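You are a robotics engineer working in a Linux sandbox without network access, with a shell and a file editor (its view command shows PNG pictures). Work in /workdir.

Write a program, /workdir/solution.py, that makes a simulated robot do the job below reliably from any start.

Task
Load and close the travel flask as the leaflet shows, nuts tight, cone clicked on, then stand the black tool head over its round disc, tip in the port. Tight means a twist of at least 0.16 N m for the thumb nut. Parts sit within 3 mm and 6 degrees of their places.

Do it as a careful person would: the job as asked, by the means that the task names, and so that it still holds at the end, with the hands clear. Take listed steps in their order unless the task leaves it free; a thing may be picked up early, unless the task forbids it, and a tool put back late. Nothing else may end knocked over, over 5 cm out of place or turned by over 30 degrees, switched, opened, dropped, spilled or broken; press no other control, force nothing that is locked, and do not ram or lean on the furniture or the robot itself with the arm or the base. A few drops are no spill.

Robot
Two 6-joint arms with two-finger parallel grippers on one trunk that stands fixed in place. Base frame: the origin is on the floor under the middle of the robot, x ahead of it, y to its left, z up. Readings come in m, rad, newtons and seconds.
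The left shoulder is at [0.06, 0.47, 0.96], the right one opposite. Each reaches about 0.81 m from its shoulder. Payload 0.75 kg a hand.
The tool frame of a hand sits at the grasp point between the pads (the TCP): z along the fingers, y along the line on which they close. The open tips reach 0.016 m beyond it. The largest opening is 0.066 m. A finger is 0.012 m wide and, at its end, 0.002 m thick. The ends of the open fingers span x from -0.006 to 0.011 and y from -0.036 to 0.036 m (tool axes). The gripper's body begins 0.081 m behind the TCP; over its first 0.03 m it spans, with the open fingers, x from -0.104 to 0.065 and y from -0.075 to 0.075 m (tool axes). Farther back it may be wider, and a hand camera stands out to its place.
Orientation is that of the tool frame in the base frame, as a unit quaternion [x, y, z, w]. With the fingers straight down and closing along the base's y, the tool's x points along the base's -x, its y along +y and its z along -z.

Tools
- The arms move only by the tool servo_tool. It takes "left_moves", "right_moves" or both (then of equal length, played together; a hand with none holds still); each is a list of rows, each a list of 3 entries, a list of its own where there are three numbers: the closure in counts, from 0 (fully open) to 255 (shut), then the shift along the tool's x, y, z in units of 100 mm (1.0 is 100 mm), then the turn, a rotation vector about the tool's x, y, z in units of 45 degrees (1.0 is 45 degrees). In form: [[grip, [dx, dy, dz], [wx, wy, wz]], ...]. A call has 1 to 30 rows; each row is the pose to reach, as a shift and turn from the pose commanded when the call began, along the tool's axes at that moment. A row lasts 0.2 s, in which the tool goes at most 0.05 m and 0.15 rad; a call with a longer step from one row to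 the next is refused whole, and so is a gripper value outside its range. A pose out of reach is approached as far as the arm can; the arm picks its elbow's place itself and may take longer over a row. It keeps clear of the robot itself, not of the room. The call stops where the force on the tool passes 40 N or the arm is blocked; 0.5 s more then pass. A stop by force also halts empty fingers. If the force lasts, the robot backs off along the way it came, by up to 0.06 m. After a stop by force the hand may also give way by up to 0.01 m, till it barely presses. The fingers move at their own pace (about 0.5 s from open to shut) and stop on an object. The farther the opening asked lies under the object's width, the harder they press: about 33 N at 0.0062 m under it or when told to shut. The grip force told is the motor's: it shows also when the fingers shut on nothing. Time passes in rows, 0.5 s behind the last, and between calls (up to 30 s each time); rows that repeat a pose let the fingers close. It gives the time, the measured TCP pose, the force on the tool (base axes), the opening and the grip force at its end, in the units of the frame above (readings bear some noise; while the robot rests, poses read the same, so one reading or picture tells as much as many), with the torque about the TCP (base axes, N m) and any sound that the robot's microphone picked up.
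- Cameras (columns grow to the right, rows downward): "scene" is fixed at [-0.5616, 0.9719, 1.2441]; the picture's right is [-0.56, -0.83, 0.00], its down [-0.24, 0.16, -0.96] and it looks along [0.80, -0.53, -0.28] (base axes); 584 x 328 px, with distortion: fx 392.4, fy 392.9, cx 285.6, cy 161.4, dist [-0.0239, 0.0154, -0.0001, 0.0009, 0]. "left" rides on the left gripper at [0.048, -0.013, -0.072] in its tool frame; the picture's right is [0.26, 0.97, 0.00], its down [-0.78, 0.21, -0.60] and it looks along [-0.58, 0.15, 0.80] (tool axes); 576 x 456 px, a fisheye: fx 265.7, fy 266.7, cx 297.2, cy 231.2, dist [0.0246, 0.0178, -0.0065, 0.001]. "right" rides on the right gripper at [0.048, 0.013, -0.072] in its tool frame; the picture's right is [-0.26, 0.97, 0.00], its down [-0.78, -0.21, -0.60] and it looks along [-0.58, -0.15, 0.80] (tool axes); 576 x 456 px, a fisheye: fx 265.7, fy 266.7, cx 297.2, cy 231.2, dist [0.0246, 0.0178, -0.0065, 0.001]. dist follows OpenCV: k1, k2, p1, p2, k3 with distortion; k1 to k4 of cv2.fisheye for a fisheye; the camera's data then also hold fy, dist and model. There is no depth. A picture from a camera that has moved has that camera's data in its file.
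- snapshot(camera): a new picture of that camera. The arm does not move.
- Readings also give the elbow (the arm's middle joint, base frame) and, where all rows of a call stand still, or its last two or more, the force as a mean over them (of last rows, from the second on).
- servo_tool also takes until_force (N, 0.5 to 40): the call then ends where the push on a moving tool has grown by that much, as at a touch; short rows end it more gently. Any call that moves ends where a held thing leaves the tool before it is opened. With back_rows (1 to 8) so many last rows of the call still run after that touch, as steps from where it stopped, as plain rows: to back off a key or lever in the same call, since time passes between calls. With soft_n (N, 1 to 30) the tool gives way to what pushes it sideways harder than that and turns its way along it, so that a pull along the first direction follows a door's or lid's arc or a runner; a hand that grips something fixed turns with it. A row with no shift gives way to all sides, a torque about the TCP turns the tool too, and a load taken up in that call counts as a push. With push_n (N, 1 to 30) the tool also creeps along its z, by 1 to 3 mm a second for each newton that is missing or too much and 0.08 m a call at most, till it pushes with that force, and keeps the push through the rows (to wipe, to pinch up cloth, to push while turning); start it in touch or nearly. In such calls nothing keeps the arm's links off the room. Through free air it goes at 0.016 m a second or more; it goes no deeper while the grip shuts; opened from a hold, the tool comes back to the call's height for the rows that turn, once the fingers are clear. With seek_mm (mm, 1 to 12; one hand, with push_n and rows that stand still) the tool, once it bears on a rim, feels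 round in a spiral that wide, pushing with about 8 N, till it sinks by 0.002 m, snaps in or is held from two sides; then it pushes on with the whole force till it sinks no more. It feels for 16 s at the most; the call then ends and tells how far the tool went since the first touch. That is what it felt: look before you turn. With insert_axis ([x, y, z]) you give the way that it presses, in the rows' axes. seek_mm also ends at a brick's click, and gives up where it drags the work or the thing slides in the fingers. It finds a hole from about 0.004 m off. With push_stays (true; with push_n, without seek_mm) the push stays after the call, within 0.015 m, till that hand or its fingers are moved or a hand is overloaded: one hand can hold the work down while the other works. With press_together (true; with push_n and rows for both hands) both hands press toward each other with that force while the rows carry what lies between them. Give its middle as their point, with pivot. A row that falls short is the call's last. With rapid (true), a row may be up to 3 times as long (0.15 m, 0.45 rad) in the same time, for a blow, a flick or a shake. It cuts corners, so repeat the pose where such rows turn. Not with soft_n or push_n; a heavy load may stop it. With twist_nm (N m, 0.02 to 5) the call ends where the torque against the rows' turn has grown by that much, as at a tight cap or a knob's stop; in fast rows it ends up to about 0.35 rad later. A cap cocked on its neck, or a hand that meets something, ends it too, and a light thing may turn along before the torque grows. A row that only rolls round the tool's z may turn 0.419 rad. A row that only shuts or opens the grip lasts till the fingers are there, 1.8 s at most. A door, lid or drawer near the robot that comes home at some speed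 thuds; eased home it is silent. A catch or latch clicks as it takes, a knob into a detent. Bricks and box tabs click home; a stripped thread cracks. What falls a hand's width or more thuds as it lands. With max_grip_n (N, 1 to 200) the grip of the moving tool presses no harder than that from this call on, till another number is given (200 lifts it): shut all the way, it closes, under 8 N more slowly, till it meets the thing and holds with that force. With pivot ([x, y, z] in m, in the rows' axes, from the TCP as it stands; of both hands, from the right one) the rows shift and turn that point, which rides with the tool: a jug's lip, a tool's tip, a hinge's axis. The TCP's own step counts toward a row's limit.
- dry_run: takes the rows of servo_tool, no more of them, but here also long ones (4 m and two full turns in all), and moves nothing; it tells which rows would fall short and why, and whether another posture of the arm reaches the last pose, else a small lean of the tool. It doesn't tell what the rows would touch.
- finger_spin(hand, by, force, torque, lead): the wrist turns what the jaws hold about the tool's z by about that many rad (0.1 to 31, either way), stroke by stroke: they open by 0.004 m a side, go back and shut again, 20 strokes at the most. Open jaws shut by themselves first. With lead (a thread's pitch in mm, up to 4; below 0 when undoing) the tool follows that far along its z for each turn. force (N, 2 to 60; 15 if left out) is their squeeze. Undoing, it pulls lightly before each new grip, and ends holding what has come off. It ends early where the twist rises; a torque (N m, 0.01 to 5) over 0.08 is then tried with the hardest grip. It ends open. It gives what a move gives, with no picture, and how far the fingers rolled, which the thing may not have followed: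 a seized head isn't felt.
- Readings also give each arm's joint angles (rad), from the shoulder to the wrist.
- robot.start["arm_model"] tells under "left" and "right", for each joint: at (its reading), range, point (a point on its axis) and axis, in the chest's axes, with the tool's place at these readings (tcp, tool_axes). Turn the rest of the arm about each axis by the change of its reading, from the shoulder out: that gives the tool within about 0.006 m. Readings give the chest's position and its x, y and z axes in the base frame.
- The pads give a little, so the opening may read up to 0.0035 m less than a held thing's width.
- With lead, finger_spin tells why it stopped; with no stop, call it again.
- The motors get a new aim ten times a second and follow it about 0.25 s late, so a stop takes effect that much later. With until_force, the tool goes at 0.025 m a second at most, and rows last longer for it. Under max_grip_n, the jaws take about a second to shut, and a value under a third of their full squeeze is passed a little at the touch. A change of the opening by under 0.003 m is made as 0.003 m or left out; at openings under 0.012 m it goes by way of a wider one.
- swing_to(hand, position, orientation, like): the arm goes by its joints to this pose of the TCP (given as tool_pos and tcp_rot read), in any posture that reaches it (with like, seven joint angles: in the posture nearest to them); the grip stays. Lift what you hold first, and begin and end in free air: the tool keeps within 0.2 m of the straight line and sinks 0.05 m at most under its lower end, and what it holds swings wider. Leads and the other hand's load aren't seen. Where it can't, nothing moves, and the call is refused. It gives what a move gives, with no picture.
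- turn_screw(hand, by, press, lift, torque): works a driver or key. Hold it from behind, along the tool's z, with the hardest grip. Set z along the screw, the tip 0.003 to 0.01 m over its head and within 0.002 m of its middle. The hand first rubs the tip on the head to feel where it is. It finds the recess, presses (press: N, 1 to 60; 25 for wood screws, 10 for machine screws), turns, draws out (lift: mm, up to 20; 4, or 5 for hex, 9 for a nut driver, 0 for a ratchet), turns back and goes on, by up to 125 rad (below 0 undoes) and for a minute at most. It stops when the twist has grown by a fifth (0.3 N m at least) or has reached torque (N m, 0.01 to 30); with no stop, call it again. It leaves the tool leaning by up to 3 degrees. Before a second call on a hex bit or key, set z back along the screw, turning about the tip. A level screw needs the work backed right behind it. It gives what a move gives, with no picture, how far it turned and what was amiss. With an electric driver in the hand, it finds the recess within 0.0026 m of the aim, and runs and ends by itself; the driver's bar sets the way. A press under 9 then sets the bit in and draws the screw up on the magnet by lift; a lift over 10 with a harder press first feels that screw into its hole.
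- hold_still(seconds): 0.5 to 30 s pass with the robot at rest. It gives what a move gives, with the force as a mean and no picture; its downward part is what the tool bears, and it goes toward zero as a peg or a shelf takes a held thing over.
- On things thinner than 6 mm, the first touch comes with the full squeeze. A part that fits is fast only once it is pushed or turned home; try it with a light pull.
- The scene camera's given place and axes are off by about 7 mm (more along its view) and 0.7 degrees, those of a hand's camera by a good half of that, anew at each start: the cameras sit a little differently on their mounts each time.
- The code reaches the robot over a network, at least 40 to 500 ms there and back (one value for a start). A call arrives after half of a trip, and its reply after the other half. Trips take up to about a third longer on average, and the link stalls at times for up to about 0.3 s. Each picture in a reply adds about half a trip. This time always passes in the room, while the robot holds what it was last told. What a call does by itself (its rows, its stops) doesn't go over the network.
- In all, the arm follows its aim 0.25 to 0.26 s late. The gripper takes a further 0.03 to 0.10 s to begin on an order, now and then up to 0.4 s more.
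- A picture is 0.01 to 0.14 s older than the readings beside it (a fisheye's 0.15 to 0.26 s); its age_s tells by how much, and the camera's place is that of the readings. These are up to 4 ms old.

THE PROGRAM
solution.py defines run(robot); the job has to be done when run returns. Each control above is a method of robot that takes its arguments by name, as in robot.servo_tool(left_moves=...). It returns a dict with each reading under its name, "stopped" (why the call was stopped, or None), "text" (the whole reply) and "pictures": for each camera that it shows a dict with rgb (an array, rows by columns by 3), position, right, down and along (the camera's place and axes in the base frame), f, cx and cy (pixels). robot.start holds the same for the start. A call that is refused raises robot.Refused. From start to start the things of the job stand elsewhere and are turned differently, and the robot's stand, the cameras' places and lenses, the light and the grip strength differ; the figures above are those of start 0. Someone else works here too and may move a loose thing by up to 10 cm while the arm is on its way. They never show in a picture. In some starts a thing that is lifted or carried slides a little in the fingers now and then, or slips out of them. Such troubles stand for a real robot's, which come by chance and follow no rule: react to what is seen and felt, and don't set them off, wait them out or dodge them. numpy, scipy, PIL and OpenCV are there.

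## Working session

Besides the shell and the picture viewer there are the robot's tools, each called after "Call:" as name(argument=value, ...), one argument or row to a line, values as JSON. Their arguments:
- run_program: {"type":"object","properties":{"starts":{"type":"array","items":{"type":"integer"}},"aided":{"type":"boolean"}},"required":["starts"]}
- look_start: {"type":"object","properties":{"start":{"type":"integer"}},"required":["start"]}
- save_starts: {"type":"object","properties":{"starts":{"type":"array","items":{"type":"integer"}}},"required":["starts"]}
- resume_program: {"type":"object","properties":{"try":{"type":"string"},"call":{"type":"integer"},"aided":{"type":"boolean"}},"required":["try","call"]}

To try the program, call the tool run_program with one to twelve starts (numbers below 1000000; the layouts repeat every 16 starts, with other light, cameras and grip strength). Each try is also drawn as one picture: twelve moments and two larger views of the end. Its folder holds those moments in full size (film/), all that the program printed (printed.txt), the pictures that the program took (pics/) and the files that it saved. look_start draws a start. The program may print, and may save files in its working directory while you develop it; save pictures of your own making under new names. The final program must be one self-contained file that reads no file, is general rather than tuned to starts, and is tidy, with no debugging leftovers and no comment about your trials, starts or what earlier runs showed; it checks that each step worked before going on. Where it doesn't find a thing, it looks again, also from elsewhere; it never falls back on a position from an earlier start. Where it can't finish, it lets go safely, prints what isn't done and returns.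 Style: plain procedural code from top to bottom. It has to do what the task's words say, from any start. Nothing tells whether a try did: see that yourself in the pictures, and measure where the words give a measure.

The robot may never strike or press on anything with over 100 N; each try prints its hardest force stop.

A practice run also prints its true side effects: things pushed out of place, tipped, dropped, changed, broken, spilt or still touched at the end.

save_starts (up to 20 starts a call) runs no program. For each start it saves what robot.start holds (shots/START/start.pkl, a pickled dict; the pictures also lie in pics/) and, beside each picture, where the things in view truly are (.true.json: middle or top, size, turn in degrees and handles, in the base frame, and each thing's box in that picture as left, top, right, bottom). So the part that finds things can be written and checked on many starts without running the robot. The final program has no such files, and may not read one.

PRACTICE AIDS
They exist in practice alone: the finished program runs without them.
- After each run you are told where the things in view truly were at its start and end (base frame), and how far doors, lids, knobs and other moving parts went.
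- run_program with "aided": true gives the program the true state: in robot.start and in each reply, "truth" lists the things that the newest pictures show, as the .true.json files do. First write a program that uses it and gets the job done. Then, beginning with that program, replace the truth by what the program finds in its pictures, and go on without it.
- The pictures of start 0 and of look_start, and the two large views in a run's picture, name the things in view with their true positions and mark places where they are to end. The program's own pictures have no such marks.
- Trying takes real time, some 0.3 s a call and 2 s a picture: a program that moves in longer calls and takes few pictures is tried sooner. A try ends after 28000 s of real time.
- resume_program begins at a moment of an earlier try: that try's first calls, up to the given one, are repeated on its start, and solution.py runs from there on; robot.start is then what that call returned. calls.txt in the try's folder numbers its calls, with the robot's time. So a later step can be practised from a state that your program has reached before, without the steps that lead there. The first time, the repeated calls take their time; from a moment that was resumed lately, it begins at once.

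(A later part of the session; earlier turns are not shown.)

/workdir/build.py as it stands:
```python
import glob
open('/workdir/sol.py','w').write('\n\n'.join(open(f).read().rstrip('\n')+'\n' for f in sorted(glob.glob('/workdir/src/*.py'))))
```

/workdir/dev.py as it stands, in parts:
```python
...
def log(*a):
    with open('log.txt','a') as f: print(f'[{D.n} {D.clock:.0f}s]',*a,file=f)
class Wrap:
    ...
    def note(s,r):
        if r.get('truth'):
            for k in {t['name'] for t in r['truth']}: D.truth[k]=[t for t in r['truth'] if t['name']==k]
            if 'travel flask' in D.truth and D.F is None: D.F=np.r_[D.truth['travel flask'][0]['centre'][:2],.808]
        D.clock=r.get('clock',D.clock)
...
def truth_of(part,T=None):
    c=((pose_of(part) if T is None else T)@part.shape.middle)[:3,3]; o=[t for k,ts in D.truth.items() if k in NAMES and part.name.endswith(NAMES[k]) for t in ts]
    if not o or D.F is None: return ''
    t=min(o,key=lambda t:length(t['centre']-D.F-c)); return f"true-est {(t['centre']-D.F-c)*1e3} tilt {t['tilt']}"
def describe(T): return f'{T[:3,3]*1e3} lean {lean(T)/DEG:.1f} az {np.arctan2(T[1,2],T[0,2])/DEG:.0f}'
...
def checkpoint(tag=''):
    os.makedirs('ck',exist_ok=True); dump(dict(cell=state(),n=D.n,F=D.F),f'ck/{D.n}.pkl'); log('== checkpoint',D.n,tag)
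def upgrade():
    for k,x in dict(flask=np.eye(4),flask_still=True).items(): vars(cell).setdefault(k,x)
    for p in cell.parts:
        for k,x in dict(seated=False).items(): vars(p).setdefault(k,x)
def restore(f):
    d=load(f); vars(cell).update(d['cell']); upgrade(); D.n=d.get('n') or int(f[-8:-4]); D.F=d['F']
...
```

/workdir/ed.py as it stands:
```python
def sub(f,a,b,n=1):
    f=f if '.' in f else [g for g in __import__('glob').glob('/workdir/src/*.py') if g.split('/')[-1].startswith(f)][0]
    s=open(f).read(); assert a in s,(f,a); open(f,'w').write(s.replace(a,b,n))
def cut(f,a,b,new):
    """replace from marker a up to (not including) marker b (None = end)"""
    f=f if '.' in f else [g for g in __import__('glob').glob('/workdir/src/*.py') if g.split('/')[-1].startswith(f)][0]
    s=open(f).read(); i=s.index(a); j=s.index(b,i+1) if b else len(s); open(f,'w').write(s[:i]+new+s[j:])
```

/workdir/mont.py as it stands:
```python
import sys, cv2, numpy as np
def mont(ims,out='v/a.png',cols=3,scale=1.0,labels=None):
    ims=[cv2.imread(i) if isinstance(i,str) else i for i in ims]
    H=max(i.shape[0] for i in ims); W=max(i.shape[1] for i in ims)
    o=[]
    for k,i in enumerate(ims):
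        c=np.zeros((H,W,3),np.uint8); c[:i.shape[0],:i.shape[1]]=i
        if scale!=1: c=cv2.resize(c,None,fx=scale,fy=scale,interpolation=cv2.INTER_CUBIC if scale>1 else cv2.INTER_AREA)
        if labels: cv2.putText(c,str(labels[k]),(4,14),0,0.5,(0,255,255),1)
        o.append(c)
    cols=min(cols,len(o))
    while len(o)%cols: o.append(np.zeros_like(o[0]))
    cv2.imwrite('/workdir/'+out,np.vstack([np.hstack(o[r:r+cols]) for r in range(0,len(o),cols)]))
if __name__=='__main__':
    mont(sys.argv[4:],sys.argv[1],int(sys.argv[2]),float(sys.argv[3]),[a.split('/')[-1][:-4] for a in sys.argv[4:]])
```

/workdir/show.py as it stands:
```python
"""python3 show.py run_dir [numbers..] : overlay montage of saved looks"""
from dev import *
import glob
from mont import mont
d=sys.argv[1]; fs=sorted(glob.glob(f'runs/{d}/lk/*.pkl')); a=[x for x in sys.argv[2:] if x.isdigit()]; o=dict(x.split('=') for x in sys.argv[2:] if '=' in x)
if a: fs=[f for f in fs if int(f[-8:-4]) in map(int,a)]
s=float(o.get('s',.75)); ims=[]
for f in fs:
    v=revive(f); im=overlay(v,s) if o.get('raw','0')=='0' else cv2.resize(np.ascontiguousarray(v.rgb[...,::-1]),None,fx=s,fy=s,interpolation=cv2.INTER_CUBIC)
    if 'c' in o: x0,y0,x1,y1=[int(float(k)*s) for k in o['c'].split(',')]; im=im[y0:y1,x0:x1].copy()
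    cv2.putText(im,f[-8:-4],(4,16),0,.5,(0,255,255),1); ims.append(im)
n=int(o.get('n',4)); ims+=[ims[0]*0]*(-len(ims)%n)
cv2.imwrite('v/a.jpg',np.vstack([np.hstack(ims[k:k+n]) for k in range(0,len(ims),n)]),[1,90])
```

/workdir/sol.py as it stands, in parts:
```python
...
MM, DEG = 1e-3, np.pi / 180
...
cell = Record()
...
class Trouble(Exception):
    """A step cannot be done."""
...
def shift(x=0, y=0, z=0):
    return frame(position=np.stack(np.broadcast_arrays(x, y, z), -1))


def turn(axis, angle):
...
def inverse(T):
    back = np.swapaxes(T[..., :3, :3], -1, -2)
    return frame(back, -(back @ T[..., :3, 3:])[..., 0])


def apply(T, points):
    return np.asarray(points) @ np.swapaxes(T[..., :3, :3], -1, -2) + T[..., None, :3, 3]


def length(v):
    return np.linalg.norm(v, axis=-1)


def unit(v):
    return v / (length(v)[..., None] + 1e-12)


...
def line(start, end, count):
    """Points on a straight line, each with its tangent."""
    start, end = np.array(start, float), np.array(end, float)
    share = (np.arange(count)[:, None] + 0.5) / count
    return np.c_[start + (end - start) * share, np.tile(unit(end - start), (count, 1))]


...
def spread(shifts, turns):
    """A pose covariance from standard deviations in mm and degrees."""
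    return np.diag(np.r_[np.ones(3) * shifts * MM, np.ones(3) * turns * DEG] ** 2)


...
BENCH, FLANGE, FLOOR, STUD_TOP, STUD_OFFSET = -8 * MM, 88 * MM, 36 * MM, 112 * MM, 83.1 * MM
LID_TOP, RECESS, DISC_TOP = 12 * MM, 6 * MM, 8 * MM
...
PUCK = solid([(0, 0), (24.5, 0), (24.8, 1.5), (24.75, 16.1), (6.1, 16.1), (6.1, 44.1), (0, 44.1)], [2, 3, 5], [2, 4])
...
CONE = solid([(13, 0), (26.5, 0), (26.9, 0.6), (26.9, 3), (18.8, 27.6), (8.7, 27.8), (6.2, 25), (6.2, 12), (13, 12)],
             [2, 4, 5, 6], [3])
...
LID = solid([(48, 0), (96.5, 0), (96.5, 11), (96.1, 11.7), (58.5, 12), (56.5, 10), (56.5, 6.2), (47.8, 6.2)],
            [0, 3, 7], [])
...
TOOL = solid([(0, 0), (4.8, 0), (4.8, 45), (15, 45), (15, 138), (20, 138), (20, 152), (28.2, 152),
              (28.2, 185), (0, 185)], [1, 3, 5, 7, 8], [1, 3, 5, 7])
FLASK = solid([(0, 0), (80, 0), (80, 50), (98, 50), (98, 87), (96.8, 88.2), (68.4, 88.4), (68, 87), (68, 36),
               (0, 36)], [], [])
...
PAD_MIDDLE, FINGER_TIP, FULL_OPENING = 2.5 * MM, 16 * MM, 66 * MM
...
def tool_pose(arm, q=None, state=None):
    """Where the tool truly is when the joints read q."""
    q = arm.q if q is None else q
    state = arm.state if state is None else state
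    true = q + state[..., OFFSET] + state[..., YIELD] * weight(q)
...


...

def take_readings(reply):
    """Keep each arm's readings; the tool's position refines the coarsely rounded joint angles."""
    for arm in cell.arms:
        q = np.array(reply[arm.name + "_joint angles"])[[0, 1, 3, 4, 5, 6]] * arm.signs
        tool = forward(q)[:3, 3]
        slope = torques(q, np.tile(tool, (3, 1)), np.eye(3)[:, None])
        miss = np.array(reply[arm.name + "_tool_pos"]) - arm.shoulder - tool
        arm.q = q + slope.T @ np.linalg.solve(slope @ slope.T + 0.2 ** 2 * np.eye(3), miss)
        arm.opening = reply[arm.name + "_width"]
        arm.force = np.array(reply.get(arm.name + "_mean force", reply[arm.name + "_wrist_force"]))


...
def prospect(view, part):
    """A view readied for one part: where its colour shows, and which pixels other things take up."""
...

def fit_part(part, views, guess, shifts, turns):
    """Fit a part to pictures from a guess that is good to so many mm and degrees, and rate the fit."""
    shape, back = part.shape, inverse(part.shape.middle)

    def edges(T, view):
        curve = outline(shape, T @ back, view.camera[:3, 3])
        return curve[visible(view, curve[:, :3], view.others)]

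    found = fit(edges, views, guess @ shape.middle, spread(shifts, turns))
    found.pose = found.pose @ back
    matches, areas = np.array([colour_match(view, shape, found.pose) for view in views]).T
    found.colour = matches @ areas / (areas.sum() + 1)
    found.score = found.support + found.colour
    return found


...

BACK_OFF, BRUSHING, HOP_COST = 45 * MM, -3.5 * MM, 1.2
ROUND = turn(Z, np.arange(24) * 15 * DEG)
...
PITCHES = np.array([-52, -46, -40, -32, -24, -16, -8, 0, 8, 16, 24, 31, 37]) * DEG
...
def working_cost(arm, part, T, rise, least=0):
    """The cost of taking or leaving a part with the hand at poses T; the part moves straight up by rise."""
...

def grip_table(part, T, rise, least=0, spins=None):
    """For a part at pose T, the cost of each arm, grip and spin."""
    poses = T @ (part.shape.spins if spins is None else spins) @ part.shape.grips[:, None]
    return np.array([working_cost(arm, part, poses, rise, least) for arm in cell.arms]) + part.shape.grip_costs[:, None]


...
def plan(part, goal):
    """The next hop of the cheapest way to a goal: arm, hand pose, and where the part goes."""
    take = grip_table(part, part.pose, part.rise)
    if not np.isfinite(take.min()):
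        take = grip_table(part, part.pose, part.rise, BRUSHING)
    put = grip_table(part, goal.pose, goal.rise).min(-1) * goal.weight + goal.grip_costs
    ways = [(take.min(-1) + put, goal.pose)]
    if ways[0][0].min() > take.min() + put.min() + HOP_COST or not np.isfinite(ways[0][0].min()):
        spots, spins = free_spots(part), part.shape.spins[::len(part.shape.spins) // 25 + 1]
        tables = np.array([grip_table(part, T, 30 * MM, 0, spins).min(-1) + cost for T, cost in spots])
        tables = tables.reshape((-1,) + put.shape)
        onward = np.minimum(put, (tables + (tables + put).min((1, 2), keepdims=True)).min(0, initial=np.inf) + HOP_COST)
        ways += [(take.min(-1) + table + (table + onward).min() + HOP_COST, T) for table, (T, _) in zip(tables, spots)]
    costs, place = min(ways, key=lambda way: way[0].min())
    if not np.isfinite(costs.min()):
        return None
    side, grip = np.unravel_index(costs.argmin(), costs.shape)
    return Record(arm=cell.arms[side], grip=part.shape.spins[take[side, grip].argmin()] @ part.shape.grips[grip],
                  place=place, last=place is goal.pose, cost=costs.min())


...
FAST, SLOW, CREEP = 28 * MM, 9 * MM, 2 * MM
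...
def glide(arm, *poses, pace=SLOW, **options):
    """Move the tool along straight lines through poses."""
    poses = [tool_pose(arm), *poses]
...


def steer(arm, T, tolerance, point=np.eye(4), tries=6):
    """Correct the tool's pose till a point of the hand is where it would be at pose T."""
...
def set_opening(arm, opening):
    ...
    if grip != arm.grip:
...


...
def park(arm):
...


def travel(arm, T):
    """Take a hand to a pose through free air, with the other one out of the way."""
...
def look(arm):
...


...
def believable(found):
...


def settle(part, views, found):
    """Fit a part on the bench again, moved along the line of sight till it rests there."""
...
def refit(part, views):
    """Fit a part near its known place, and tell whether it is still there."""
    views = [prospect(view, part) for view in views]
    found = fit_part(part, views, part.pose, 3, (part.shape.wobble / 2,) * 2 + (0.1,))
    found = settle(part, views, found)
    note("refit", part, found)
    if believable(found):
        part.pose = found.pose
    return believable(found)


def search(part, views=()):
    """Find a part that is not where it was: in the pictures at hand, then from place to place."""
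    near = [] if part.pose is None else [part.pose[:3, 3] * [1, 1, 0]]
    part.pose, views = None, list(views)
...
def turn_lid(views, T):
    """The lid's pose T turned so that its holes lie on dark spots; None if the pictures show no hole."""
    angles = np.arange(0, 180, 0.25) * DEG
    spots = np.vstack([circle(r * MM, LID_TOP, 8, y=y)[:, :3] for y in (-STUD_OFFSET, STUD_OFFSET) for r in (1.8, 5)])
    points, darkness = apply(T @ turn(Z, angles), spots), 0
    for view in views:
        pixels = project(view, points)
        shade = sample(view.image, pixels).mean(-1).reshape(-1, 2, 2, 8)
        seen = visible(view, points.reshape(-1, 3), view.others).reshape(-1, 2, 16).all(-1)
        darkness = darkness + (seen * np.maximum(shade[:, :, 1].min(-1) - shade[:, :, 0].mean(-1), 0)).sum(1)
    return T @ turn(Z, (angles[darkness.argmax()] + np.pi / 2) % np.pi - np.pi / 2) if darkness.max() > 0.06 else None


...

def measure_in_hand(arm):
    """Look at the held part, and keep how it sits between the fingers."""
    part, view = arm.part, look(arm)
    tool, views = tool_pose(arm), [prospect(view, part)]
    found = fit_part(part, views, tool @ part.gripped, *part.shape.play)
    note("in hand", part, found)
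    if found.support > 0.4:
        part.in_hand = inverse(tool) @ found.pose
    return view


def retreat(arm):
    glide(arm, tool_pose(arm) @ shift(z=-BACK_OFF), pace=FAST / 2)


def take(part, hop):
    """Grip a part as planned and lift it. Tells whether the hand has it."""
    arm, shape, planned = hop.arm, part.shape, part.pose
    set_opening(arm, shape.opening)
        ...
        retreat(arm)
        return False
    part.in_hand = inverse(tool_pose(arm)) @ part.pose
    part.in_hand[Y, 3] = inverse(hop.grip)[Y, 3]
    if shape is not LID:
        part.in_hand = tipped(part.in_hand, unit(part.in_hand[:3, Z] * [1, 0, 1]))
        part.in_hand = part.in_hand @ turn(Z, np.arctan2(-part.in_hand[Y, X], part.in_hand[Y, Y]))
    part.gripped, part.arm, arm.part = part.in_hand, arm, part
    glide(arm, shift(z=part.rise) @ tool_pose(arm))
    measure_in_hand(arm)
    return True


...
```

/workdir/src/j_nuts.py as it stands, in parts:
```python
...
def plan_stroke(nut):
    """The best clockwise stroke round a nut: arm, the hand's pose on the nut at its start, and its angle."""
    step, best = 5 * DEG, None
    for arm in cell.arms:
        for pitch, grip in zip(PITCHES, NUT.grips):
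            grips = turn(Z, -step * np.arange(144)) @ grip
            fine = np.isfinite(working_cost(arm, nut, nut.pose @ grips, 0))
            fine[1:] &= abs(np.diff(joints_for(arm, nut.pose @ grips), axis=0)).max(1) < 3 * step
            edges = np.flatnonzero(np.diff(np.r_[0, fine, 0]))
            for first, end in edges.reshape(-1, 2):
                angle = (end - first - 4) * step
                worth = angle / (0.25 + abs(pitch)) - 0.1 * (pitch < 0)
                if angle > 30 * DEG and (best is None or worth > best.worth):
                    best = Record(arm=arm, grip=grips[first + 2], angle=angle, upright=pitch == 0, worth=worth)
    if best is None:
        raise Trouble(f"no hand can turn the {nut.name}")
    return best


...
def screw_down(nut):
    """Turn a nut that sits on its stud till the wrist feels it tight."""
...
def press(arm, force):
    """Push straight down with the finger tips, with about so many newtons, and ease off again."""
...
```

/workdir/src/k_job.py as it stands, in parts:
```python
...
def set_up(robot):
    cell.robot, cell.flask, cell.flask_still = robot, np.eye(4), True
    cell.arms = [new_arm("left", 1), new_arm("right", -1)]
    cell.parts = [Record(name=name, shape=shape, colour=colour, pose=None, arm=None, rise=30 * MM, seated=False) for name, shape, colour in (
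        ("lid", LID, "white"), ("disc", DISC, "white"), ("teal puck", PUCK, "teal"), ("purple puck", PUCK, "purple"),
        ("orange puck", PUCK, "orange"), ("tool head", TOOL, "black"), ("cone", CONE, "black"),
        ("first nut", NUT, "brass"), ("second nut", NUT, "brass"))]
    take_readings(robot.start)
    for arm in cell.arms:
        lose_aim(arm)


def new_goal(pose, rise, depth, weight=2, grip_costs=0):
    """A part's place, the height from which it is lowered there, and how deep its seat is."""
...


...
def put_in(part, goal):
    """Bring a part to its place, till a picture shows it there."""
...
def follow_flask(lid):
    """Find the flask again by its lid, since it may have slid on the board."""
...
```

View /workdir/v/a.jpg

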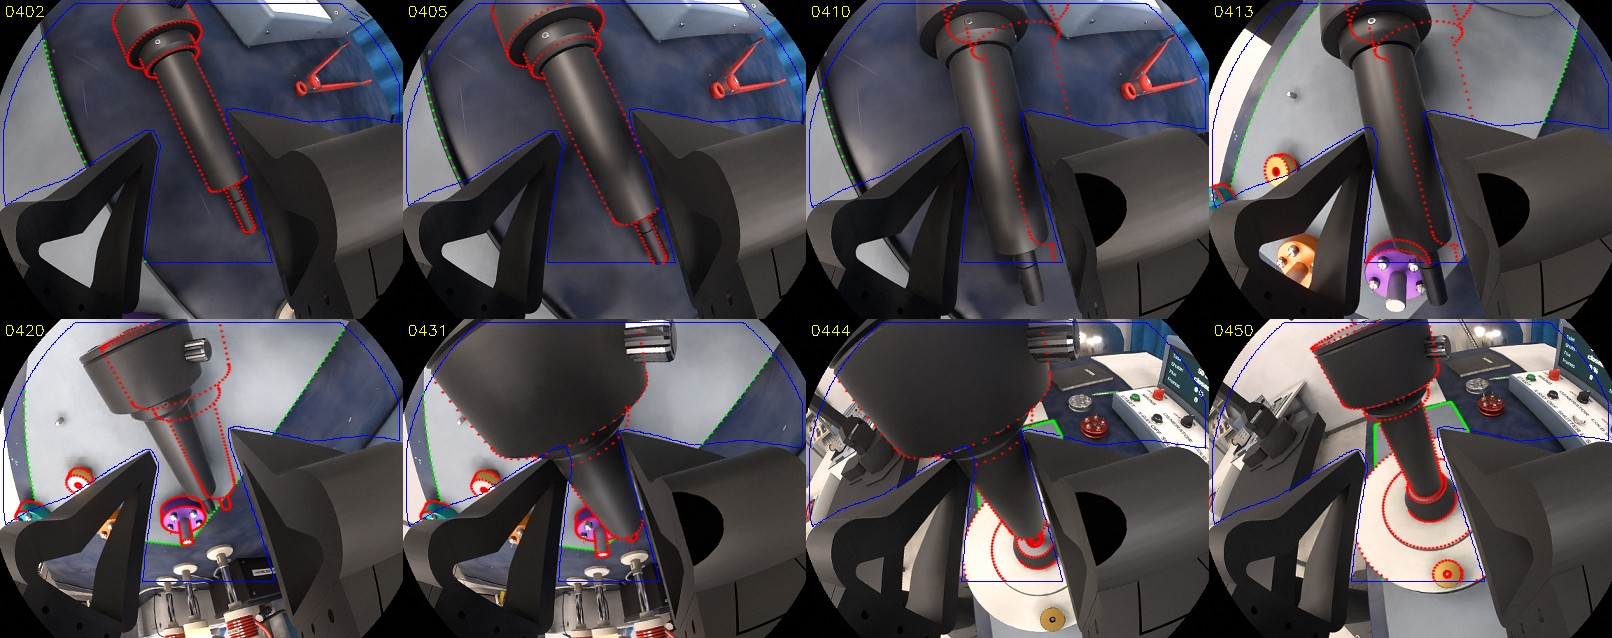

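View /workdir/runs/023_start2/film.png

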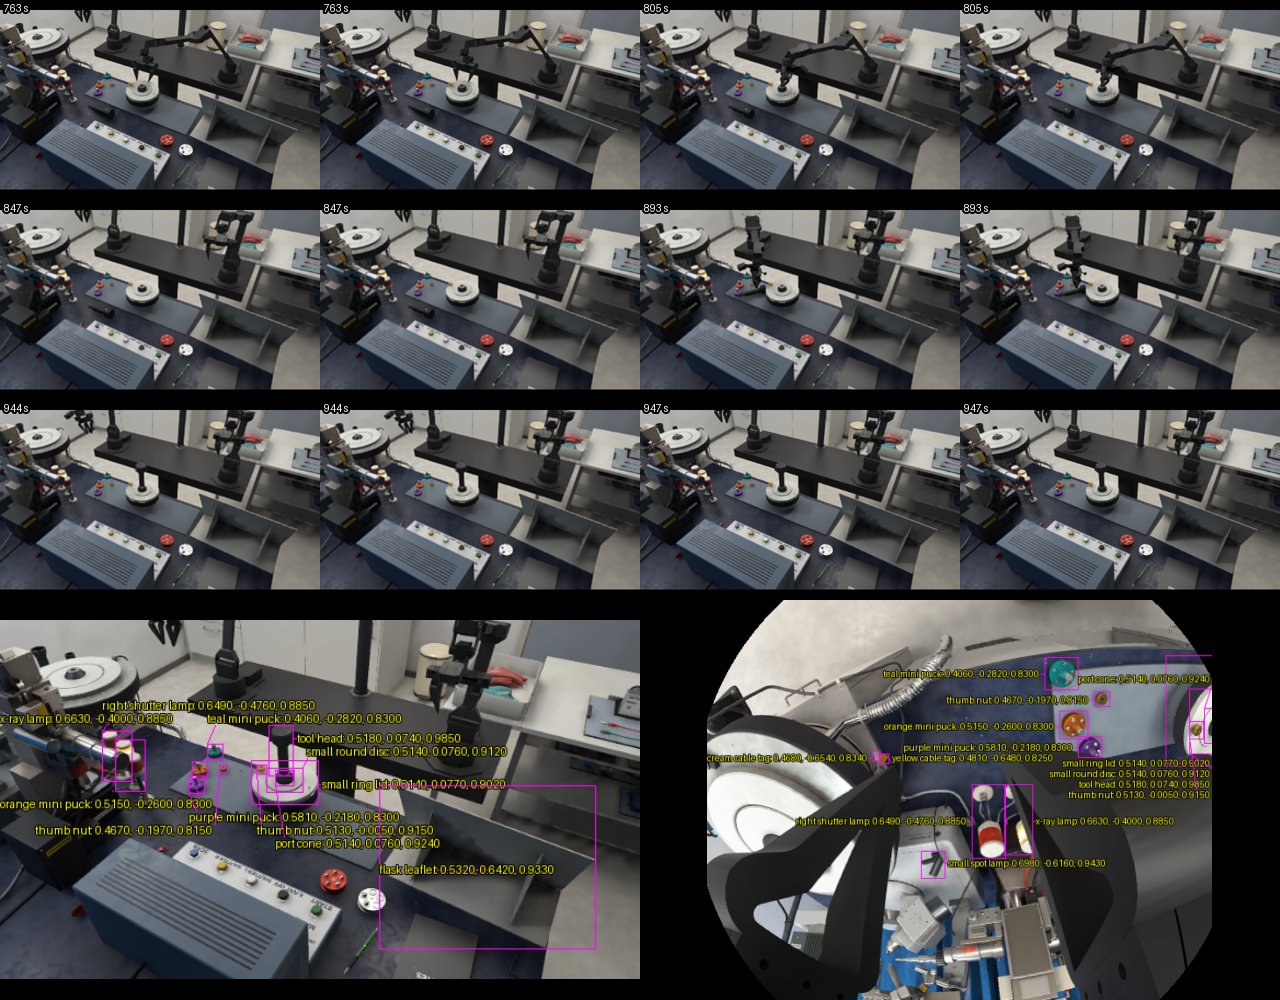

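```bash
cd /workdir
python3 - <<'EOF'
from ed import *
sub('e','def fit_part(part, views, guess, shifts, turns):','def fit_part(part, views, guess, shifts, turns, seed=0):')
sub('e','spread(shifts, turns))','spread(shifts, turns), seed=seed)')
cut('i','def measure_in_hand','def retreat','''def measure_in_hand(arm):
    """Look at the held part, and keep how it sits between the fingers, where it may have slid."""
    part, view = arm.part, look(arm)
    tool, views = tool_pose(arm), [prospect(view, part)]
    shifts, turns = part.shape.play
    found = fit_part(part, views, tool @ part.gripped, shifts, turns)
    slid = max((fit_part(part, views, tool @ part.gripped, 3 * np.array(shifts) + [0, 0, 1.5], 2.5 * np.array(turns), seed)
                for seed in range(3 if believable(found) else 12)), key=lambda each: each.score)
    note("in hand", part, found)
    if slid.score > found.score + 0.12 and slid.support > 0.4:
        found, part.gripped = slid, inverse(tool) @ slid.pose
        note("SLID", part, found)
    if found.support > 0.4:
        part.in_hand = inverse(tool) @ found.pose
    return view


''')
sub('i','''    glide(arm, shift(z=part.rise) @ tool_pose(arm))
''','''    glide(arm, *(step @ tool_pose(arm) for step in way_up(part)))
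''')
sub('f','def grip_table','''def way_up(part):
    """The shifts by which a part is lifted: out of the flask, or out from under its collar first."""
    skin = apply(inverse(cell.flask) @ part.pose, part.shape.skin)
    out, low = length(skin[:, :2]), skin[:, 2].min()
    if low > FLOOR / 2:
        return [shift(z=max(FLANGE + 10 * MM - low, LIFT))]
    aside = shift(*unit((part.pose - cell.flask)[:2, 3]) * (FLASK.radius + 5 * MM - out.min()), 4 * MM)
    return [aside, shift(z=LIFT) @ aside] if out.min() < FLASK.radius + 3 * MM else [shift(z=LIFT)]


def grip_table''')
sub('f','BACK_OFF, BRUSHING, HOP_COST = 45 * MM, -3.5 * MM, 1.2','LIFT, BACK_OFF, BRUSHING, HOP_COST = 30 * MM, 45 * MM, -3.5 * MM, 1.2')
sub('f','''    take = grip_table(part, part.pose, part.rise)
''','''    rise = way_up(part)[-1][2, 3]
    take = grip_table(part, part.pose, rise)
''')
sub('f','part.pose, part.rise, BRUSHING','part.pose, rise, BRUSHING')
sub('f','grip_table(part, T, 30 * MM,','grip_table(part, T, LIFT,')
sub('i','rise=30 * MM','rise=LIFT')
sub('k',', rise=30 * MM, seated',', seated')
# lid yaw
sub('h','''    found = settle(part, views, found)
''','''    found = settle(part, views, found)
    if part.shape is LID:
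        found.pose = turn_lid(views, found.pose)
''')
sub('h','''"""The lid's pose T turned so that its holes lie on dark spots; None if the pictures show no hole."""''','''"""The lid's pose T, turned so that its holes lie on dark spots if the pictures show any."""''')
sub('h','if darkness.max() > 0.06 else None','if darkness.max() > 0.06 else T')
sub('e','''    return best
''','''    if best and part.shape is LID:
        best.pose = turn_lid(views, best.pose)
    return best
''')
sub('h','''            part.pose = found.pose
    return views''','''            part.pose = found.pose
    for part in cell.parts:
        if part.pose is None:
            search(part)
    for part in cell.parts:
        if part.shape is PUCK and part.seat is None:
            raise Trouble(f"the ring for the {part.name} was not found")''')
sub('g','''    take_readings(reply)
    return reply''','''    take_readings(reply)
    cell.sounds += [line for line in reply["text"].splitlines() if line.startswith("heard:")]
    return reply''')
sub('k','cell.flask_still = robot, np.eye(4), True','cell.flask_still, cell.sounds = robot, np.eye(4), True, []')
sub('dev.py','flask_still=True)','flask_still=True,sounds=[])')
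open('src/j_nuts.py','a').write('''

def click_on(cone):
    """Press on the cone's top with the finger tips, ever harder, till it is heard to snap home."""
    poses = (cone.pose @ shift(z=CONE.height) @ ROUND[:, None] @ turn(Y, np.pi + PITCHES)
             @ shift(-PAD_MIDDLE, 0, -FINGER_TIP)).reshape(-1, 4, 4)
    costs = np.array([working_cost(arm, cone, poses, LIFT) for arm in cell.arms])
    side, best = np.unravel_index(costs.argmin(), costs.shape)
    arm, T, snapped = cell.arms[side], poses[best], False
    set_opening(arm, 25 * MM)
    travel(arm, shift(z=LIFT) @ T)
    for force in (28, 34, 40, 46):
        look(arm)
        glide(arm, shift(z=5 * MM) @ T)
        steer(arm, shift(z=5 * MM) @ T, 1.5 * MM, tries=2)
        glide(arm, T, pace=CREEP)
        cell.sounds.clear()
        press(arm, force)
        glide(arm, shift(z=15 * MM) @ T)
        snapped = any(word in sound for sound in cell.sounds for word in ("snap", "click"))
        if snapped:
            break
    retreat(arm)
    if not snapped:
        raise Trouble("the cone does not click on")
''')
open('src/k_job.py','a').write('''

def load_puck(puck):
    put_in(puck, new_goal(cell.flask @ puck.seat, 62 * MM, 8 * MM))


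def lay_lid(lid):
    put_in(lid, new_goal(cell.flask @ shift(z=FLANGE), 40 * MM, 26 * MM))


def fasten_nut(nut, lid, side):
    stud = cell.flask @ shift(0, side * STUD_OFFSET, STUD_TOP - 6 * MM)
    put_in(nut, new_goal(stud, 26 * MM, 6 * MM, 4, (PITCHES != 0) * 3))
    screw_down(nut)
    follow_flask(lid)


def lay_disc(disc, lid):
    put_in(disc, new_goal(lid.pose @ shift(z=RECESS), 35 * MM, LID_TOP - RECESS))


def fasten_cone(cone, disc):
    put_in(cone, new_goal(disc.pose @ shift(z=DISC_TOP + 1 * MM), 30 * MM, 11 * MM))
    click_on(cone)


def stand_tool(tool, cone):
    put_in(tool, new_goal(cone.pose @ shift(z=CONE.height - 46 * MM), 70 * MM, 45 * MM, 1, 3 * TOOL.grip_costs))


def steps():
    lid, disc, teal, purple, orange, tool, cone, first_nut, second_nut = cell.parts
    return [("find the flask", find_flask), ("find the parts", survey),
            ("load the teal puck", load_puck, teal), ("load the purple puck", load_puck, purple),
            ("load the orange puck", load_puck, orange), ("lay the lid on", lay_lid, lid),
            ("tighten the first nut", fasten_nut, first_nut, lid, 1),
            ("tighten the second nut", fasten_nut, second_nut, lid, -1),
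            ("lay the disc in", lay_disc, disc, lid), ("click the cone on", fasten_cone, cone, disc),
            ("stand the tool head in the port", stand_tool, tool, cone)]
''')
EOF
cat > exp.py <<'EOF'
from dev import *
def run(robot):
    import json
    k=0
    if robot.start['clock']>1:
        f=open('/workdir/RESUME').read().split(); restore(f'/workdir/runs/{f[0]}/ck/{f[1]}.pkl'); cell.robot=robot; k=cell.done
    else: set_up(robot)
    for i,(name,step,*a) in list(enumerate(steps()))[k:]:
        step(*a); cell.done=i+1; checkpoint(name)
        if i==1:
            for p in cell.parts: log('  ',p.name,describe(p.pose),truth_of(p))
    for a in cell.arms: park(a)
    log('ALL DONE'); print('ALL DONE')
EOF
python3 build.py && python3 -c "import sol"
```

```text
(no output)
```

Call:
run_program(
  starts=[0,3],
  aided=true,
)

```text
start 0: the program ran to its end; ended at 747 s after 344 calls; force stops 0; side effects: none; picture: runs/024_start0/film.png
truly, at the start (base frame, m): orange mini puck middle [0.44, -0.128, 0.83], turned -180.0 degrees; purple mini puck middle [0.51, -0.209, 0.828], turned 44.0 degrees; teal mini puck middle [0.337, -0.16, 0.83], turned -90.0 degrees; small ring lid middle [0.415, 0.405, 0.814], turned -90.0 degrees; small round disc middle [0.46, -0.005, 0.818], turned -90.0 degrees; tool head middle [0.605, -0.004, 0.825], turned 147.0 degrees; thumb nut middle [0.292, -0.094, 0.812], turned 88.0 degrees; thumb nut middle [0.498, -0.115, 0.815], turned -50.0 degrees; port cone middle [0.347, 0.025, 0.821], turned -90.0 degrees; travel flask middle [0.415, 0.18, 0.864], turned -90.0 degrees; flask board middle [0.415, 0.155, 0.808], turned -90.0 degrees; yellow cable tag middle [0.381, -0.548, 0.825], turned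 to 0.0 degrees (shut -70.0, open 70.0); small spot lamp middle [0.598, -0.515, 0.943], turned -90.0 degrees
truly, at the end (base frame, m): orange mini puck middle [0.449, 0.184, 0.866], turned -117.0 degrees; purple mini puck middle [0.394, 0.213, 0.866], turned 164.0 degrees; teal mini puck middle [0.396, 0.151, 0.866], turned 164.0 degrees; small ring lid middle [0.414, 0.182, 0.902], turned -88.0 degrees; small round disc middle [0.46, -0.005, 0.818], turned -90.0 degrees; tool head middle [0.605, -0.004, 0.825], turned 147.0 degrees; thumb nut middle [0.292, -0.094, 0.812], turned 88.0 degrees; thumb nut middle [0.411, 0.265, 0.915], turned -83.0 degrees; port cone middle [0.347, 0.025, 0.821], turned -90.0 degrees; flask board middle [0.415, 0.155, 0.808], turned -90.0 degrees; travel flask middle [0.413, 0.182, 0.864], turned -88.0 degrees; x-ray lamp middle [0.564, -0.3, 0.885], turned -90.0 degrees; left shutter lamp middle [0.602, -0.223, 0.885], turned -90.0 degrees; right shutter lamp middle [0.549, -0.376, 0.885], turned -90.0 degrees; flask leaflet middle [0.434, 0.759, 0.933], turned -91.0 degrees; white sample pin middle [0.59, 0.434, 0.831], turned -90.0 degrees
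truly, parts that move: yellow cable tag turns from -70 (shut) to 70 (open) degrees: 0 at the start, 0 to 0 on the way, 0 at the end; scan button slides from 0 (shut) to 3 (open) mm: -0 at the start, -0 to -0 on the way, -0 at the end; right shutter button slides from 0 (shut) to 3 (open) mm: -0 at the start, -0 to -0 on the way, -0 at the end; left shutter button slides from 0 (shut) to 3 (open) mm: -0 at the start, -0 to -0 on the way, -0 at the end; cream cable tag turns from -70 (shut) to 70 (open) degrees: -0 at the start, -0 to -0 on the way, -0 at the end; x-ray off button slides from 0 (shut) to 3 (open) mm: -0 at the start, -0 to -0 on the way, -0 at the end; x-ray start button slides from 0 (shut) to 3 (open) mm: -0 at the start, -0 to -0 on the way, -0 at the end; table top drawer slides from 0 (shut) to 340 (open) mm: 0 at the start, 0 to 0 on the way, 0 at the end
           ~~~~~~~~~~~~^^
Refused: row 1 steps farther than a row can; nothing moved

calls 344 clock 746.5 cpu 52

start 3: the program ran to its end; ended at 938 s after 459 calls; force stops 0; side effects: none; picture: runs/024_start3/film.png
truly, at the start (base frame, m): orange mini puck middle [0.415, -0.16, 0.83], turned -90.0 degrees; purple mini puck middle [0.537, -0.18, 0.828], turned -33.0 degrees; teal mini puck middle [0.337, -0.16, 0.83], turned -90.0 degrees; small ring lid middle [0.415, 0.405, 0.814], turned -90.0 degrees; small round disc middle [0.46, -0.005, 0.818], turned -90.0 degrees; tool head middle [0.605, -0.004, 0.825], turned 147.0 degrees; thumb nut middle [0.295, -0.057, 0.81], turned -112.0 degrees; thumb nut middle [0.412, -0.105, 0.815], turned 0.0 degrees; port cone middle [0.313, 0.034, 0.821], turned -95.0 degrees; travel flask middle [0.415, 0.18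, 0.864], turned -90.0 degrees; flask board middle [0.415, 0.155, 0.808], turned -90.0 degrees; x-ray lamp middle [0.564, -0.3, 0.885], turned -90.0 degrees; left shutter lamp middle [0.602, -0.223, 0.885], turned -90.0 degrees; right shutter lamp middle [0.549, -0.376, 0.885], turned -90.0 degrees; left mirror knob middle [0.69, -0.237, 1.039], turned to 0.0 degrees (shut -150.0, open 150.0)
truly, at the end (base frame, m): purple mini puck middle [0.393, 0.212, 0.866], turned 16.0 degrees; teal mini puck middle [0.395, 0.151, 0.866], turned -179.0 degrees; small ring lid middle [0.412, 0.183, 0.902], turned -88.0 degrees; small round disc middle [0.46, -0.005, 0.818], turned -90.0 degrees; tool head middle [0.605, -0.004, 0.825], turned 147.0 degrees; thumb nut middle [0.295, -0.057, 0.81], turned -111.0 degrees; thumb nut middle [0.409, 0.265, 0.915], turned -73.0 degrees; port cone middle [0.313, 0.034, 0.821], turned -95.0 degrees; flask board middle [0.415, 0.155, 0.808], turned -90.0 degrees; travel flask middle [0.412, 0.182, 0.864], turned -88.0 degrees; cream cable tag middle [0.368, -0.554, 0.834], turned to -0.0 degrees (shut -70.0, open 70.0); right shutter lamp middle [0.549, -0.376, 0.885], turned -90.0 degrees; small spot lamp middle [0.598, -0.515, 0.943], turned -90.0 degrees; yellow cable tag middle [0.381, -0.548, 0.825], turned to 0.0 degrees (shut -70.0, open 70.0); x-ray lamp middle [0.564, -0.3, 0.885], turned -90.0 degrees; right mirror knob middle [0.695, -0.453, 1.033], turned to 40.0 degrees (shut -150.0, open 150.0)
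truly, parts that move: left mirror knob turns from -150 (shut) to 150 (open) degrees: 0 at the start, 0 to 0 on the way, 0 at the end; cream cable tag turns from -70 (shut) to 70 (open) degrees: -0 at the start, -0 to -0 on the way, -0 at the end; yellow cable tag turns from -70 (shut) to 70 (open) degrees: 0 at the start, 0 to 0 on the way, 0 at the end; right mirror knob turns from -150 (shut) to 150 (open) degrees: 40 at the start, 40 to 40 on the way, 40 at the end; scan button slides from 0 (shut) to 3 (open) mm: -0 at the start, -0 to -0 on the way, -0 at the end; right shutter button slides from 0 (shut) to 3 (open) mm: -0 at the start, -0 to -0 on the way, -0 at the end; voltage dial turns from 0 (shut) to 270 (open) degrees: 270 at the start, 270 to 270 on the way, 270 at the end; left shutter button slides from 0 (shut) to 3 (open) mm: -0 at the start, -0 to -0 on the way, -0 at the end
1559, in put_in
    place = fetch(part, goal)
  File "/workdir/sol.py", line 1396, in fetch
    raise Trouble(f"the {part.name} could not be gripped")
sol.Trouble: the second nut could not be gripped

calls 459 clock 938.2 cpu 51
```

```bash
cd /workdir && cat > S <<'EOF'
#!/bin/bash
# summary of runs: S run-prefix...
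for r in "$@"; do for d in runs/$r*; do echo "## $d"; grep -E 'checkpoint|plan|search|SLID|sought|!|Error|Trouble|weak|DONE|stroke|LOST' $d/log.txt | grep -v 'torque grew' | sed -e 's/  */ /g' -e 's/\[ /[/g' -e 's/^\[\([0-9]*\) [0-9]*s\]/\1/' -e 's/== checkpoint [0-9]*/==/' -e 's/ last / /' | cut -c1-${W:-130}; done; done
EOF
chmod +x S; ./S 024 025
```

```text
## runs/024_start0
0 == find the flask
38 == find the parts
38 plan teal puck left True cost 1.06 to [-18.2 -31.1 36. ] lean 32
70 == load the teal puck
70 plan purple puck right False cost 2.53 to [-79.6 -320.1 0. ] lean 19
95 plan purple puck left True cost 0.81 to [-18. 31.2 36. ] lean 31
129 == load the purple puck
129 plan orange puck left True cost 1.62 to [35.9 0. 36. ] lean 37
155 == load the orange puck
155 plan lid left True cost 0.75 to [0. 0. 88.] lean 0
184 == lay the lid on
184 plan first nut right False cost 2.39 to [-94.6 -200.1 0. ] lean 4
205 plan first nut left True cost 0.06 to [0. 83.1 106. ] lean 0
231 stroke first nut left 325 lean 0
338 == tighten the first nut
338 plan second nut right False cost 3.40 to [-94.6 -95.1 0. ] lean 58
341 ! servo_tool None | right hand out of reach, approached as far as the arm can: row 11 (row 11: the arm would meet the robot's 
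 step(*a); cell.done=i+1; checkpoint(name)
 put_in(nut, new_goal(stud, 26 * MM, 6 * MM, 4, (PITCHES != 0) * 3))
 D.n+=1; r=f(**a); s.note(r); D.last=r if k!='snapshot' else D.last
## runs/024_start3
0 == find the flask
38 == find the parts
38 plan teal puck left True cost 1.09 to [-18.2 -31.3 36. ] lean 31
68 == load the teal puck
68 plan purple puck right False cost 2.65 to [-34.6 -125.1 0. ] lean 29
94 plan purple puck left True cost 0.17 to [-18.2 31. 36. ] lean 8
122 == load the purple puck
122 plan orange puck right False cost 1.77 to [-49.6 -185.1 0. ] lean 1
127 search orange puck [-56.1 -348.6 -2.2] lean 0.9 az 123 sup 0.72 col 0.69 n 89
127 plan orange puck left True cost 1.47 to [35.9 -0. 36. ] lean 38
155 == load the orange puck
155 plan lid left True cost 0.73 to [0. 0. 88.] lean 0
180 == lay the lid on
180 plan first nut right False cost 1.51 to [-49.6 -185.1 0. ] lean 3
201 plan first nut left True cost 0.07 to [0. 83.1 106. ] lean 0
227 stroke first nut left 325 lean 0
336 == tighten the first nut
336 plan second nut left True cost 0.68 to [-0.6 -79.8 106. ] lean 41
343 ! servo_tool None | left hand out of reach, approached as far as the arm can: row 5 (row 5: the arm would meet the robot's bod
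346 ! servo_tool None | left hand out of reach, approached as far as the arm can: row 3 (row 3: the arm would meet the robot's bod
351 plan second nut left True cost 0.89 to [-0.6 -79.8 106. ] lean 44
363 plan second nut left True cost 0.77 to [-0.6 -79.8 106. ] lean 43
375 plan second nut left True cost 0.91 to [-0.6 -79.8 106. ] lean 44
387 plan second nut left True cost 0.88 to [-0.6 -79.8 106. ] lean 44
399 plan second nut left True cost 0.90 to [-0.6 -79.8 106. ] lean 44
411 plan second nut left True cost 0.78 to [-0.6 -79.8 106. ] lean 44
423 plan second nut left True cost 0.89 to [-0.6 -79.8 106. ] lean 44
435 plan second nut left True cost 0.89 to [-0.6 -79.8 106. ] lean 44
447 plan second nut left True cost 0.87 to [-0.6 -79.8 106. ] lean 44
 step(*a); cell.done=i+1; checkpoint(name)
 put_in(nut, new_goal(stud, 26 * MM, 6 * MM, 4, (PITCHES != 0) * 3))
 raise Trouble(f"the {part.name} could not be gripped")
sol.Trouble: the second nut could not be gripped
## runs/025*grep: runs/025*/log.txt: No such file or directory
```

```bash
cd /workdir && for r in 024_start0 024_start3; do echo $r; ls -l --time-style=+%H:%M:%S runs/$r/ck | awk '{print $6,$7}' | sort | tr '\n' ' '; ls runs/$r/lk | wc -l; ls -l --time-style=+%H:%M:%S runs/$r/film.png | awk '{print $6}'; done; grep -h '!' runs/024*/log.txt | grep reach | cut -c1-420; ./L 130 024_start0 190 | sed -n '1,200p' | awk '$1>=227' | head -60
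```

```text
024_start0
  05:11:08 0.pkl 05:12:47 38.pkl 05:14:40 70.pkl 05:17:31 129.pkl 05:18:47 155.pkl 05:20:16 184.pkl 05:32:56 338.pkl 58
00:00:00
024_start3
  05:11:06 0.pkl 05:12:43 38.pkl 05:14:23 68.pkl 05:17:14 122.pkl 05:19:06 155.pkl 05:20:26 180.pkl 05:33:16 336.pkl 75
00:00:00
[341 746s]   ! servo_tool None | right hand out of reach, approached as far as the arm can: row 11 (row 11: the arm would meet the robot's body; short by 0.005 m and 0.035 rad)
[343 753s]   ! servo_tool None | left hand out of reach, approached as far as the arm can: row 5 (row 5: the arm would meet the robot's body; short by 0.005 m and 0.017 rad)
[346 755s]   ! servo_tool None | left hand out of reach, approached as far as the arm can: row 3 (row 3: the arm would meet the robot's body; short by 0.009 m and 0.017 rad)
227 sunk first nut [0.2 -0. -1.2 0.1 0.4 0.2]
227 force first nut [2. -0.5 7.4]
231 refit first nut [-0.3 82.9 105.1] lean 1.0 az 124 sup 0.71 col 0.48 n 63 chg [-0.3 -0.3 0.3 -0.5 -1.2 -0.2] | true-est [0.4 0. -0.8] tilt 0
231 stroke first nut left 325 lean 0
238 refit first nut [-1.4 83.7 103.2] lean 0.0 az -99 sup 0.56 col 0.65 n 62 chg [-1. 0.7 2.5 0. -0. 0. ] | true-est [1.4 -0.7 1.1] tilt 0
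243 twisted first nut tz [0.12, -0.02, 0.04] F [2.2 -2.1 -0. ] w 0.0227 at [-2.8 83.7 119.6] nut [-1. 83. 112.] -15.0 flask [0. 0.] -90.0
250 refit first nut [-1.3 83.8 103.7] lean 0.0 az 42 sup 0.58 col 0.69 n 62 chg [0.1 0.1 3. -0. 0. 0. ] | true-est [0.3 -0.8 0.6] tilt 0
255 twisted first nut tz [0.18, -0.09, 0.03] F [1.5 -2.3 0.1] w 0.0227 at [-3.2 84.5 120.3] nut [-2. 84. 111.] 20.0 flask [-1. 1.] -89.0
262 refit first nut [-2.3 84.5 103.1] lean 0.0 az 20 sup 0.59 col 0.67 n 62 chg [-1. 0.7 2.4 -0. 0. 0. ] | true-est [0.3 -0.5 0.2] tilt 0
268 twisted first nut tz [0.09, -0.17, 0.06] F [1.1 -1.5 0.1] w 0.0223 at [-3.1 84.2 120. ] nut [-2. 84. 110.] 57.0 flask [-1. 1.] -89.0
275 refit first nut [-2.6 84.4 102.7] lean 0.0 az 4 sup 0.62 col 0.74 n 62 chg [-0.3 -0.1 2. -0. 0. 0. ] | true-est [0.6 -0.4 -0.4] tilt 0
281 twisted first nut tz [0.09, -0.11, 0.09] F [-1.4 0.5 -3.4] w 0.0223 at [-2.2 84.1 120.6] nut [-2. 84. 109.] 91.0 flask [-1. 1.] -89.0
288 refit first nut [-2.7 84.5 101.9] lean 0.0 az 39 sup 0.61 col 0.65 n 62 chg [-0.1 0.2 1.2 -0. 0. 0. ] | true-est [0.7 -0.5 -0.5] tilt 0
293 twisted first nut tz [0.19, -0.05, 0.08] F [2. -2.3 -0.2] w 0.0227 at [-4.8 85.2 120.5] nut [-3. 85. 109.] 128.0 flask [-1. 2.] -89.0
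300 refit first nut [-3.7 84.9 101. ] lean 0.0 az 60 sup 0.59 col 0.67 n 62 chg [-1. 0.3 0.3 -0. 0. 0. ] | true-est [0.7 0.1 0.3] tilt 0
305 twisted first nut tz [-0.05, -0.19, 0.08] F [-2. 0. -1.6] w 0.0227 at [-4.6 85. 120.5] nut [-4. 85. 108.] 163.0 flask [-2. 2.] -89.0
312 refit first nut [-3.9 85.2 100.4] lean 0.0 az 30 sup 0.60 col 0.68 n 62 chg [-0.2 0.3 -0.3 -0. 0. 0. ] | true-est [-0.1 -0.2 -0.1] tilt 0
317 ! servo_tool stopped in row 19 (left hand): the torque grew by the amount asked; the commanded pose is now the measured one | stopped in row 19 (left hand): the torque grew by the amount
318 twisted first nut stopped in row 19 tz [-0.04, -0.03, -0.3] F [-2.6 1. -0.4] w 0.0223 at [-5. 85.2 119.9] nut [-4. 85. 107.] -74.0 flask [-2. 2.] -88.0
324 refit first nut [-4.8 85.5 99.9] lean 0.0 az 88 sup 0.60 col 0.66 n 62 chg [-0.8 0.3 -0.8 -0. 0. 0. ] | true-est [0.8 -0.5 -0.5] tilt 0
328 ! servo_tool stopped in row 21 (left hand): the torque grew by the amount asked; the commanded pose is now the measured one | stopped in row 21 (left hand): the torque grew by the amount
329 twisted first nut stopped in row 21 tz [-0.02, -0.1, 0.02] F [-1.5 -0.1 0.1] w 0.0223 at [-4.1 84.2 121.3] nut [-4. 85. 107.] -80.0 flask [-2. 2.] -88.0
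331 twisted first nut extra tz [0.04, -0.16, 0.3] F [-1.9 0.2 -0.1] w 0.0223 at [-4. 83.5 121.4] nut [-4. 85. 107.] -83.0 flask [-2. 2.] -88.0
338 refit lid [-1.3 2.4 87.6] lean 0.0 az 104 sup 0.79 col 0.82 n 239 chg [-1.8 2.9 -0.4 -0. -0. -0. ] | true-est [0.3 -0.4 0.4] tilt 0
338 == checkpoint 338 tighten the first nut
338 plan second nut right last False cost 3.40 to [-94.6 -95.1 0. ] lean 58
341 ! servo_tool None | right hand out of reach, approached as far as the arm can: row 11 (row 11: the arm would meet the robot's body; short by 0.005 m and 0.035 rad)
343 refit second nut [-115.5 -273.5 3.7] lean 90.4 az -179 sup 0.61 col 0.83 n 76 chg [1.3 -0.2 -0.9 0.8 -8. -0. ] | true-est [0.2 -0.4 0.4] tilt 90
344 Traceback (most recent call last):
 File "/workdir/dev.py", line 86, in run
 File "/workdir/exp.py", line 9, in run
 File "/workdir/sol.py", line 1598, in fasten_nut
 File "/workdir/sol.py", line 1559, in put_in
 File "/workdir/sol.py", line 1391, in fetch
 File "/workdir/sol.py", line 1293, in take
 File "/workdir/sol.py", line 999, in glide
 File "/workdir/dev.py", line 80, in move
 File "/workdir/sol.py", line 992, in move
 File "/workdir/sol.py", line 961, in play
 File "/workdir/sol.py", line 929, in order
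 File "/workdir/dev.py", line 23, in g
Refused: row 1 steps farther than a row can; nothing moved
```

```bash
cd /workdir
./L 130 024_start3 190 | awk '$1>=336 && $1<=376' ; python3 show.py 024_start3 n=4 s=0.7 345 348 355 358
```

```text
336 refit lid [-2.9 3. 88. ] lean 0.0 az 117 sup 0.83 col 0.83 n 261 chg [-2.4 3.3 -0. -0. -0. 1.3] | true-est [-0.1 -0. 0. ] tilt 0
336 == checkpoint 336 tighten the first nut
336 plan second nut left last True cost 0.68 to [-0.6 -79.8 106. ] lean 41
342 refit second nut [-114.6 -238.3 -3.2] lean 43.7 az 169 sup 0.83 col 0.95 n 63 chg [0.2 -0.2 0.5 -1.9 -2.5 0. ] | true-est [-0.2 0.2 -0.3] tilt 46
343 ! servo_tool None | left hand out of reach, approached as far as the arm can: row 5 (row 5: the arm would meet the robot's body; short by 0.005 m and 0.017 rad)
345 refit second nut [-114.6 -238.7 -3. ] lean 44.3 az 165 sup 0.80 col 0.94 n 63 chg [0.1 -0.5 0.1 -2.6 -0.1 -0. ] | true-est [-0.2 0.4 -0.5] tilt 46
346 ! servo_tool None | left hand out of reach, approached as far as the arm can: row 3 (row 3: the arm would meet the robot's body; short by 0.009 m and 0.017 rad)
348 grip second nut [-3. 5.3 -21.3 1.7 -1.2 0.8]
351 plan second nut left last True cost 0.89 to [-0.6 -79.8 106. ] lean 44
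354 refit second nut [-114.6 -238.3 -3.2] lean 43.5 az 169 sup 0.83 col 0.94 n 63 chg [-0.1 0.5 -0.1 2.6 0.3 0. ] | true-est [-0.3 0.2 -0.4] tilt 46
357 refit second nut [-114.7 -238.2 -3.2] lean 43.3 az 169 sup 0.75 col 0.95 n 63 chg [-0.1 0.1 0.1 -0.1 0.2 -0. ] | true-est [-0.2 0.1 -0.4] tilt 46
360 grip second nut [-0.8 1.5 -18.7 1.9 -1.5 0.6]
363 plan second nut left last True cost 0.77 to [-0.6 -79.8 106. ] lean 43
366 refit second nut [-114.4 -239.1 -3.1] lean 45.4 az 166 sup 0.77 col 0.92 n 63 chg [0.2 -0.9 -0.2 -2.2 -1.8 -0. ] | true-est [-0.3 0.8 -0.3] tilt 46
369 refit second nut [-114.7 -238.9 -3.2] lean 43.7 az 165 sup 0.79 col 0.95 n 63 chg [-0.2 0.1 0.2 -0.5 1.8 0. ] | true-est [-0.2 0.5 -0.4] tilt 46
372 grip second nut [-2.9 3.1 -20.4 2.1 -1.2 0.5]
375 plan second nut left last True cost 0.91 to [-0.6 -79.8 106. ] lean 44
```

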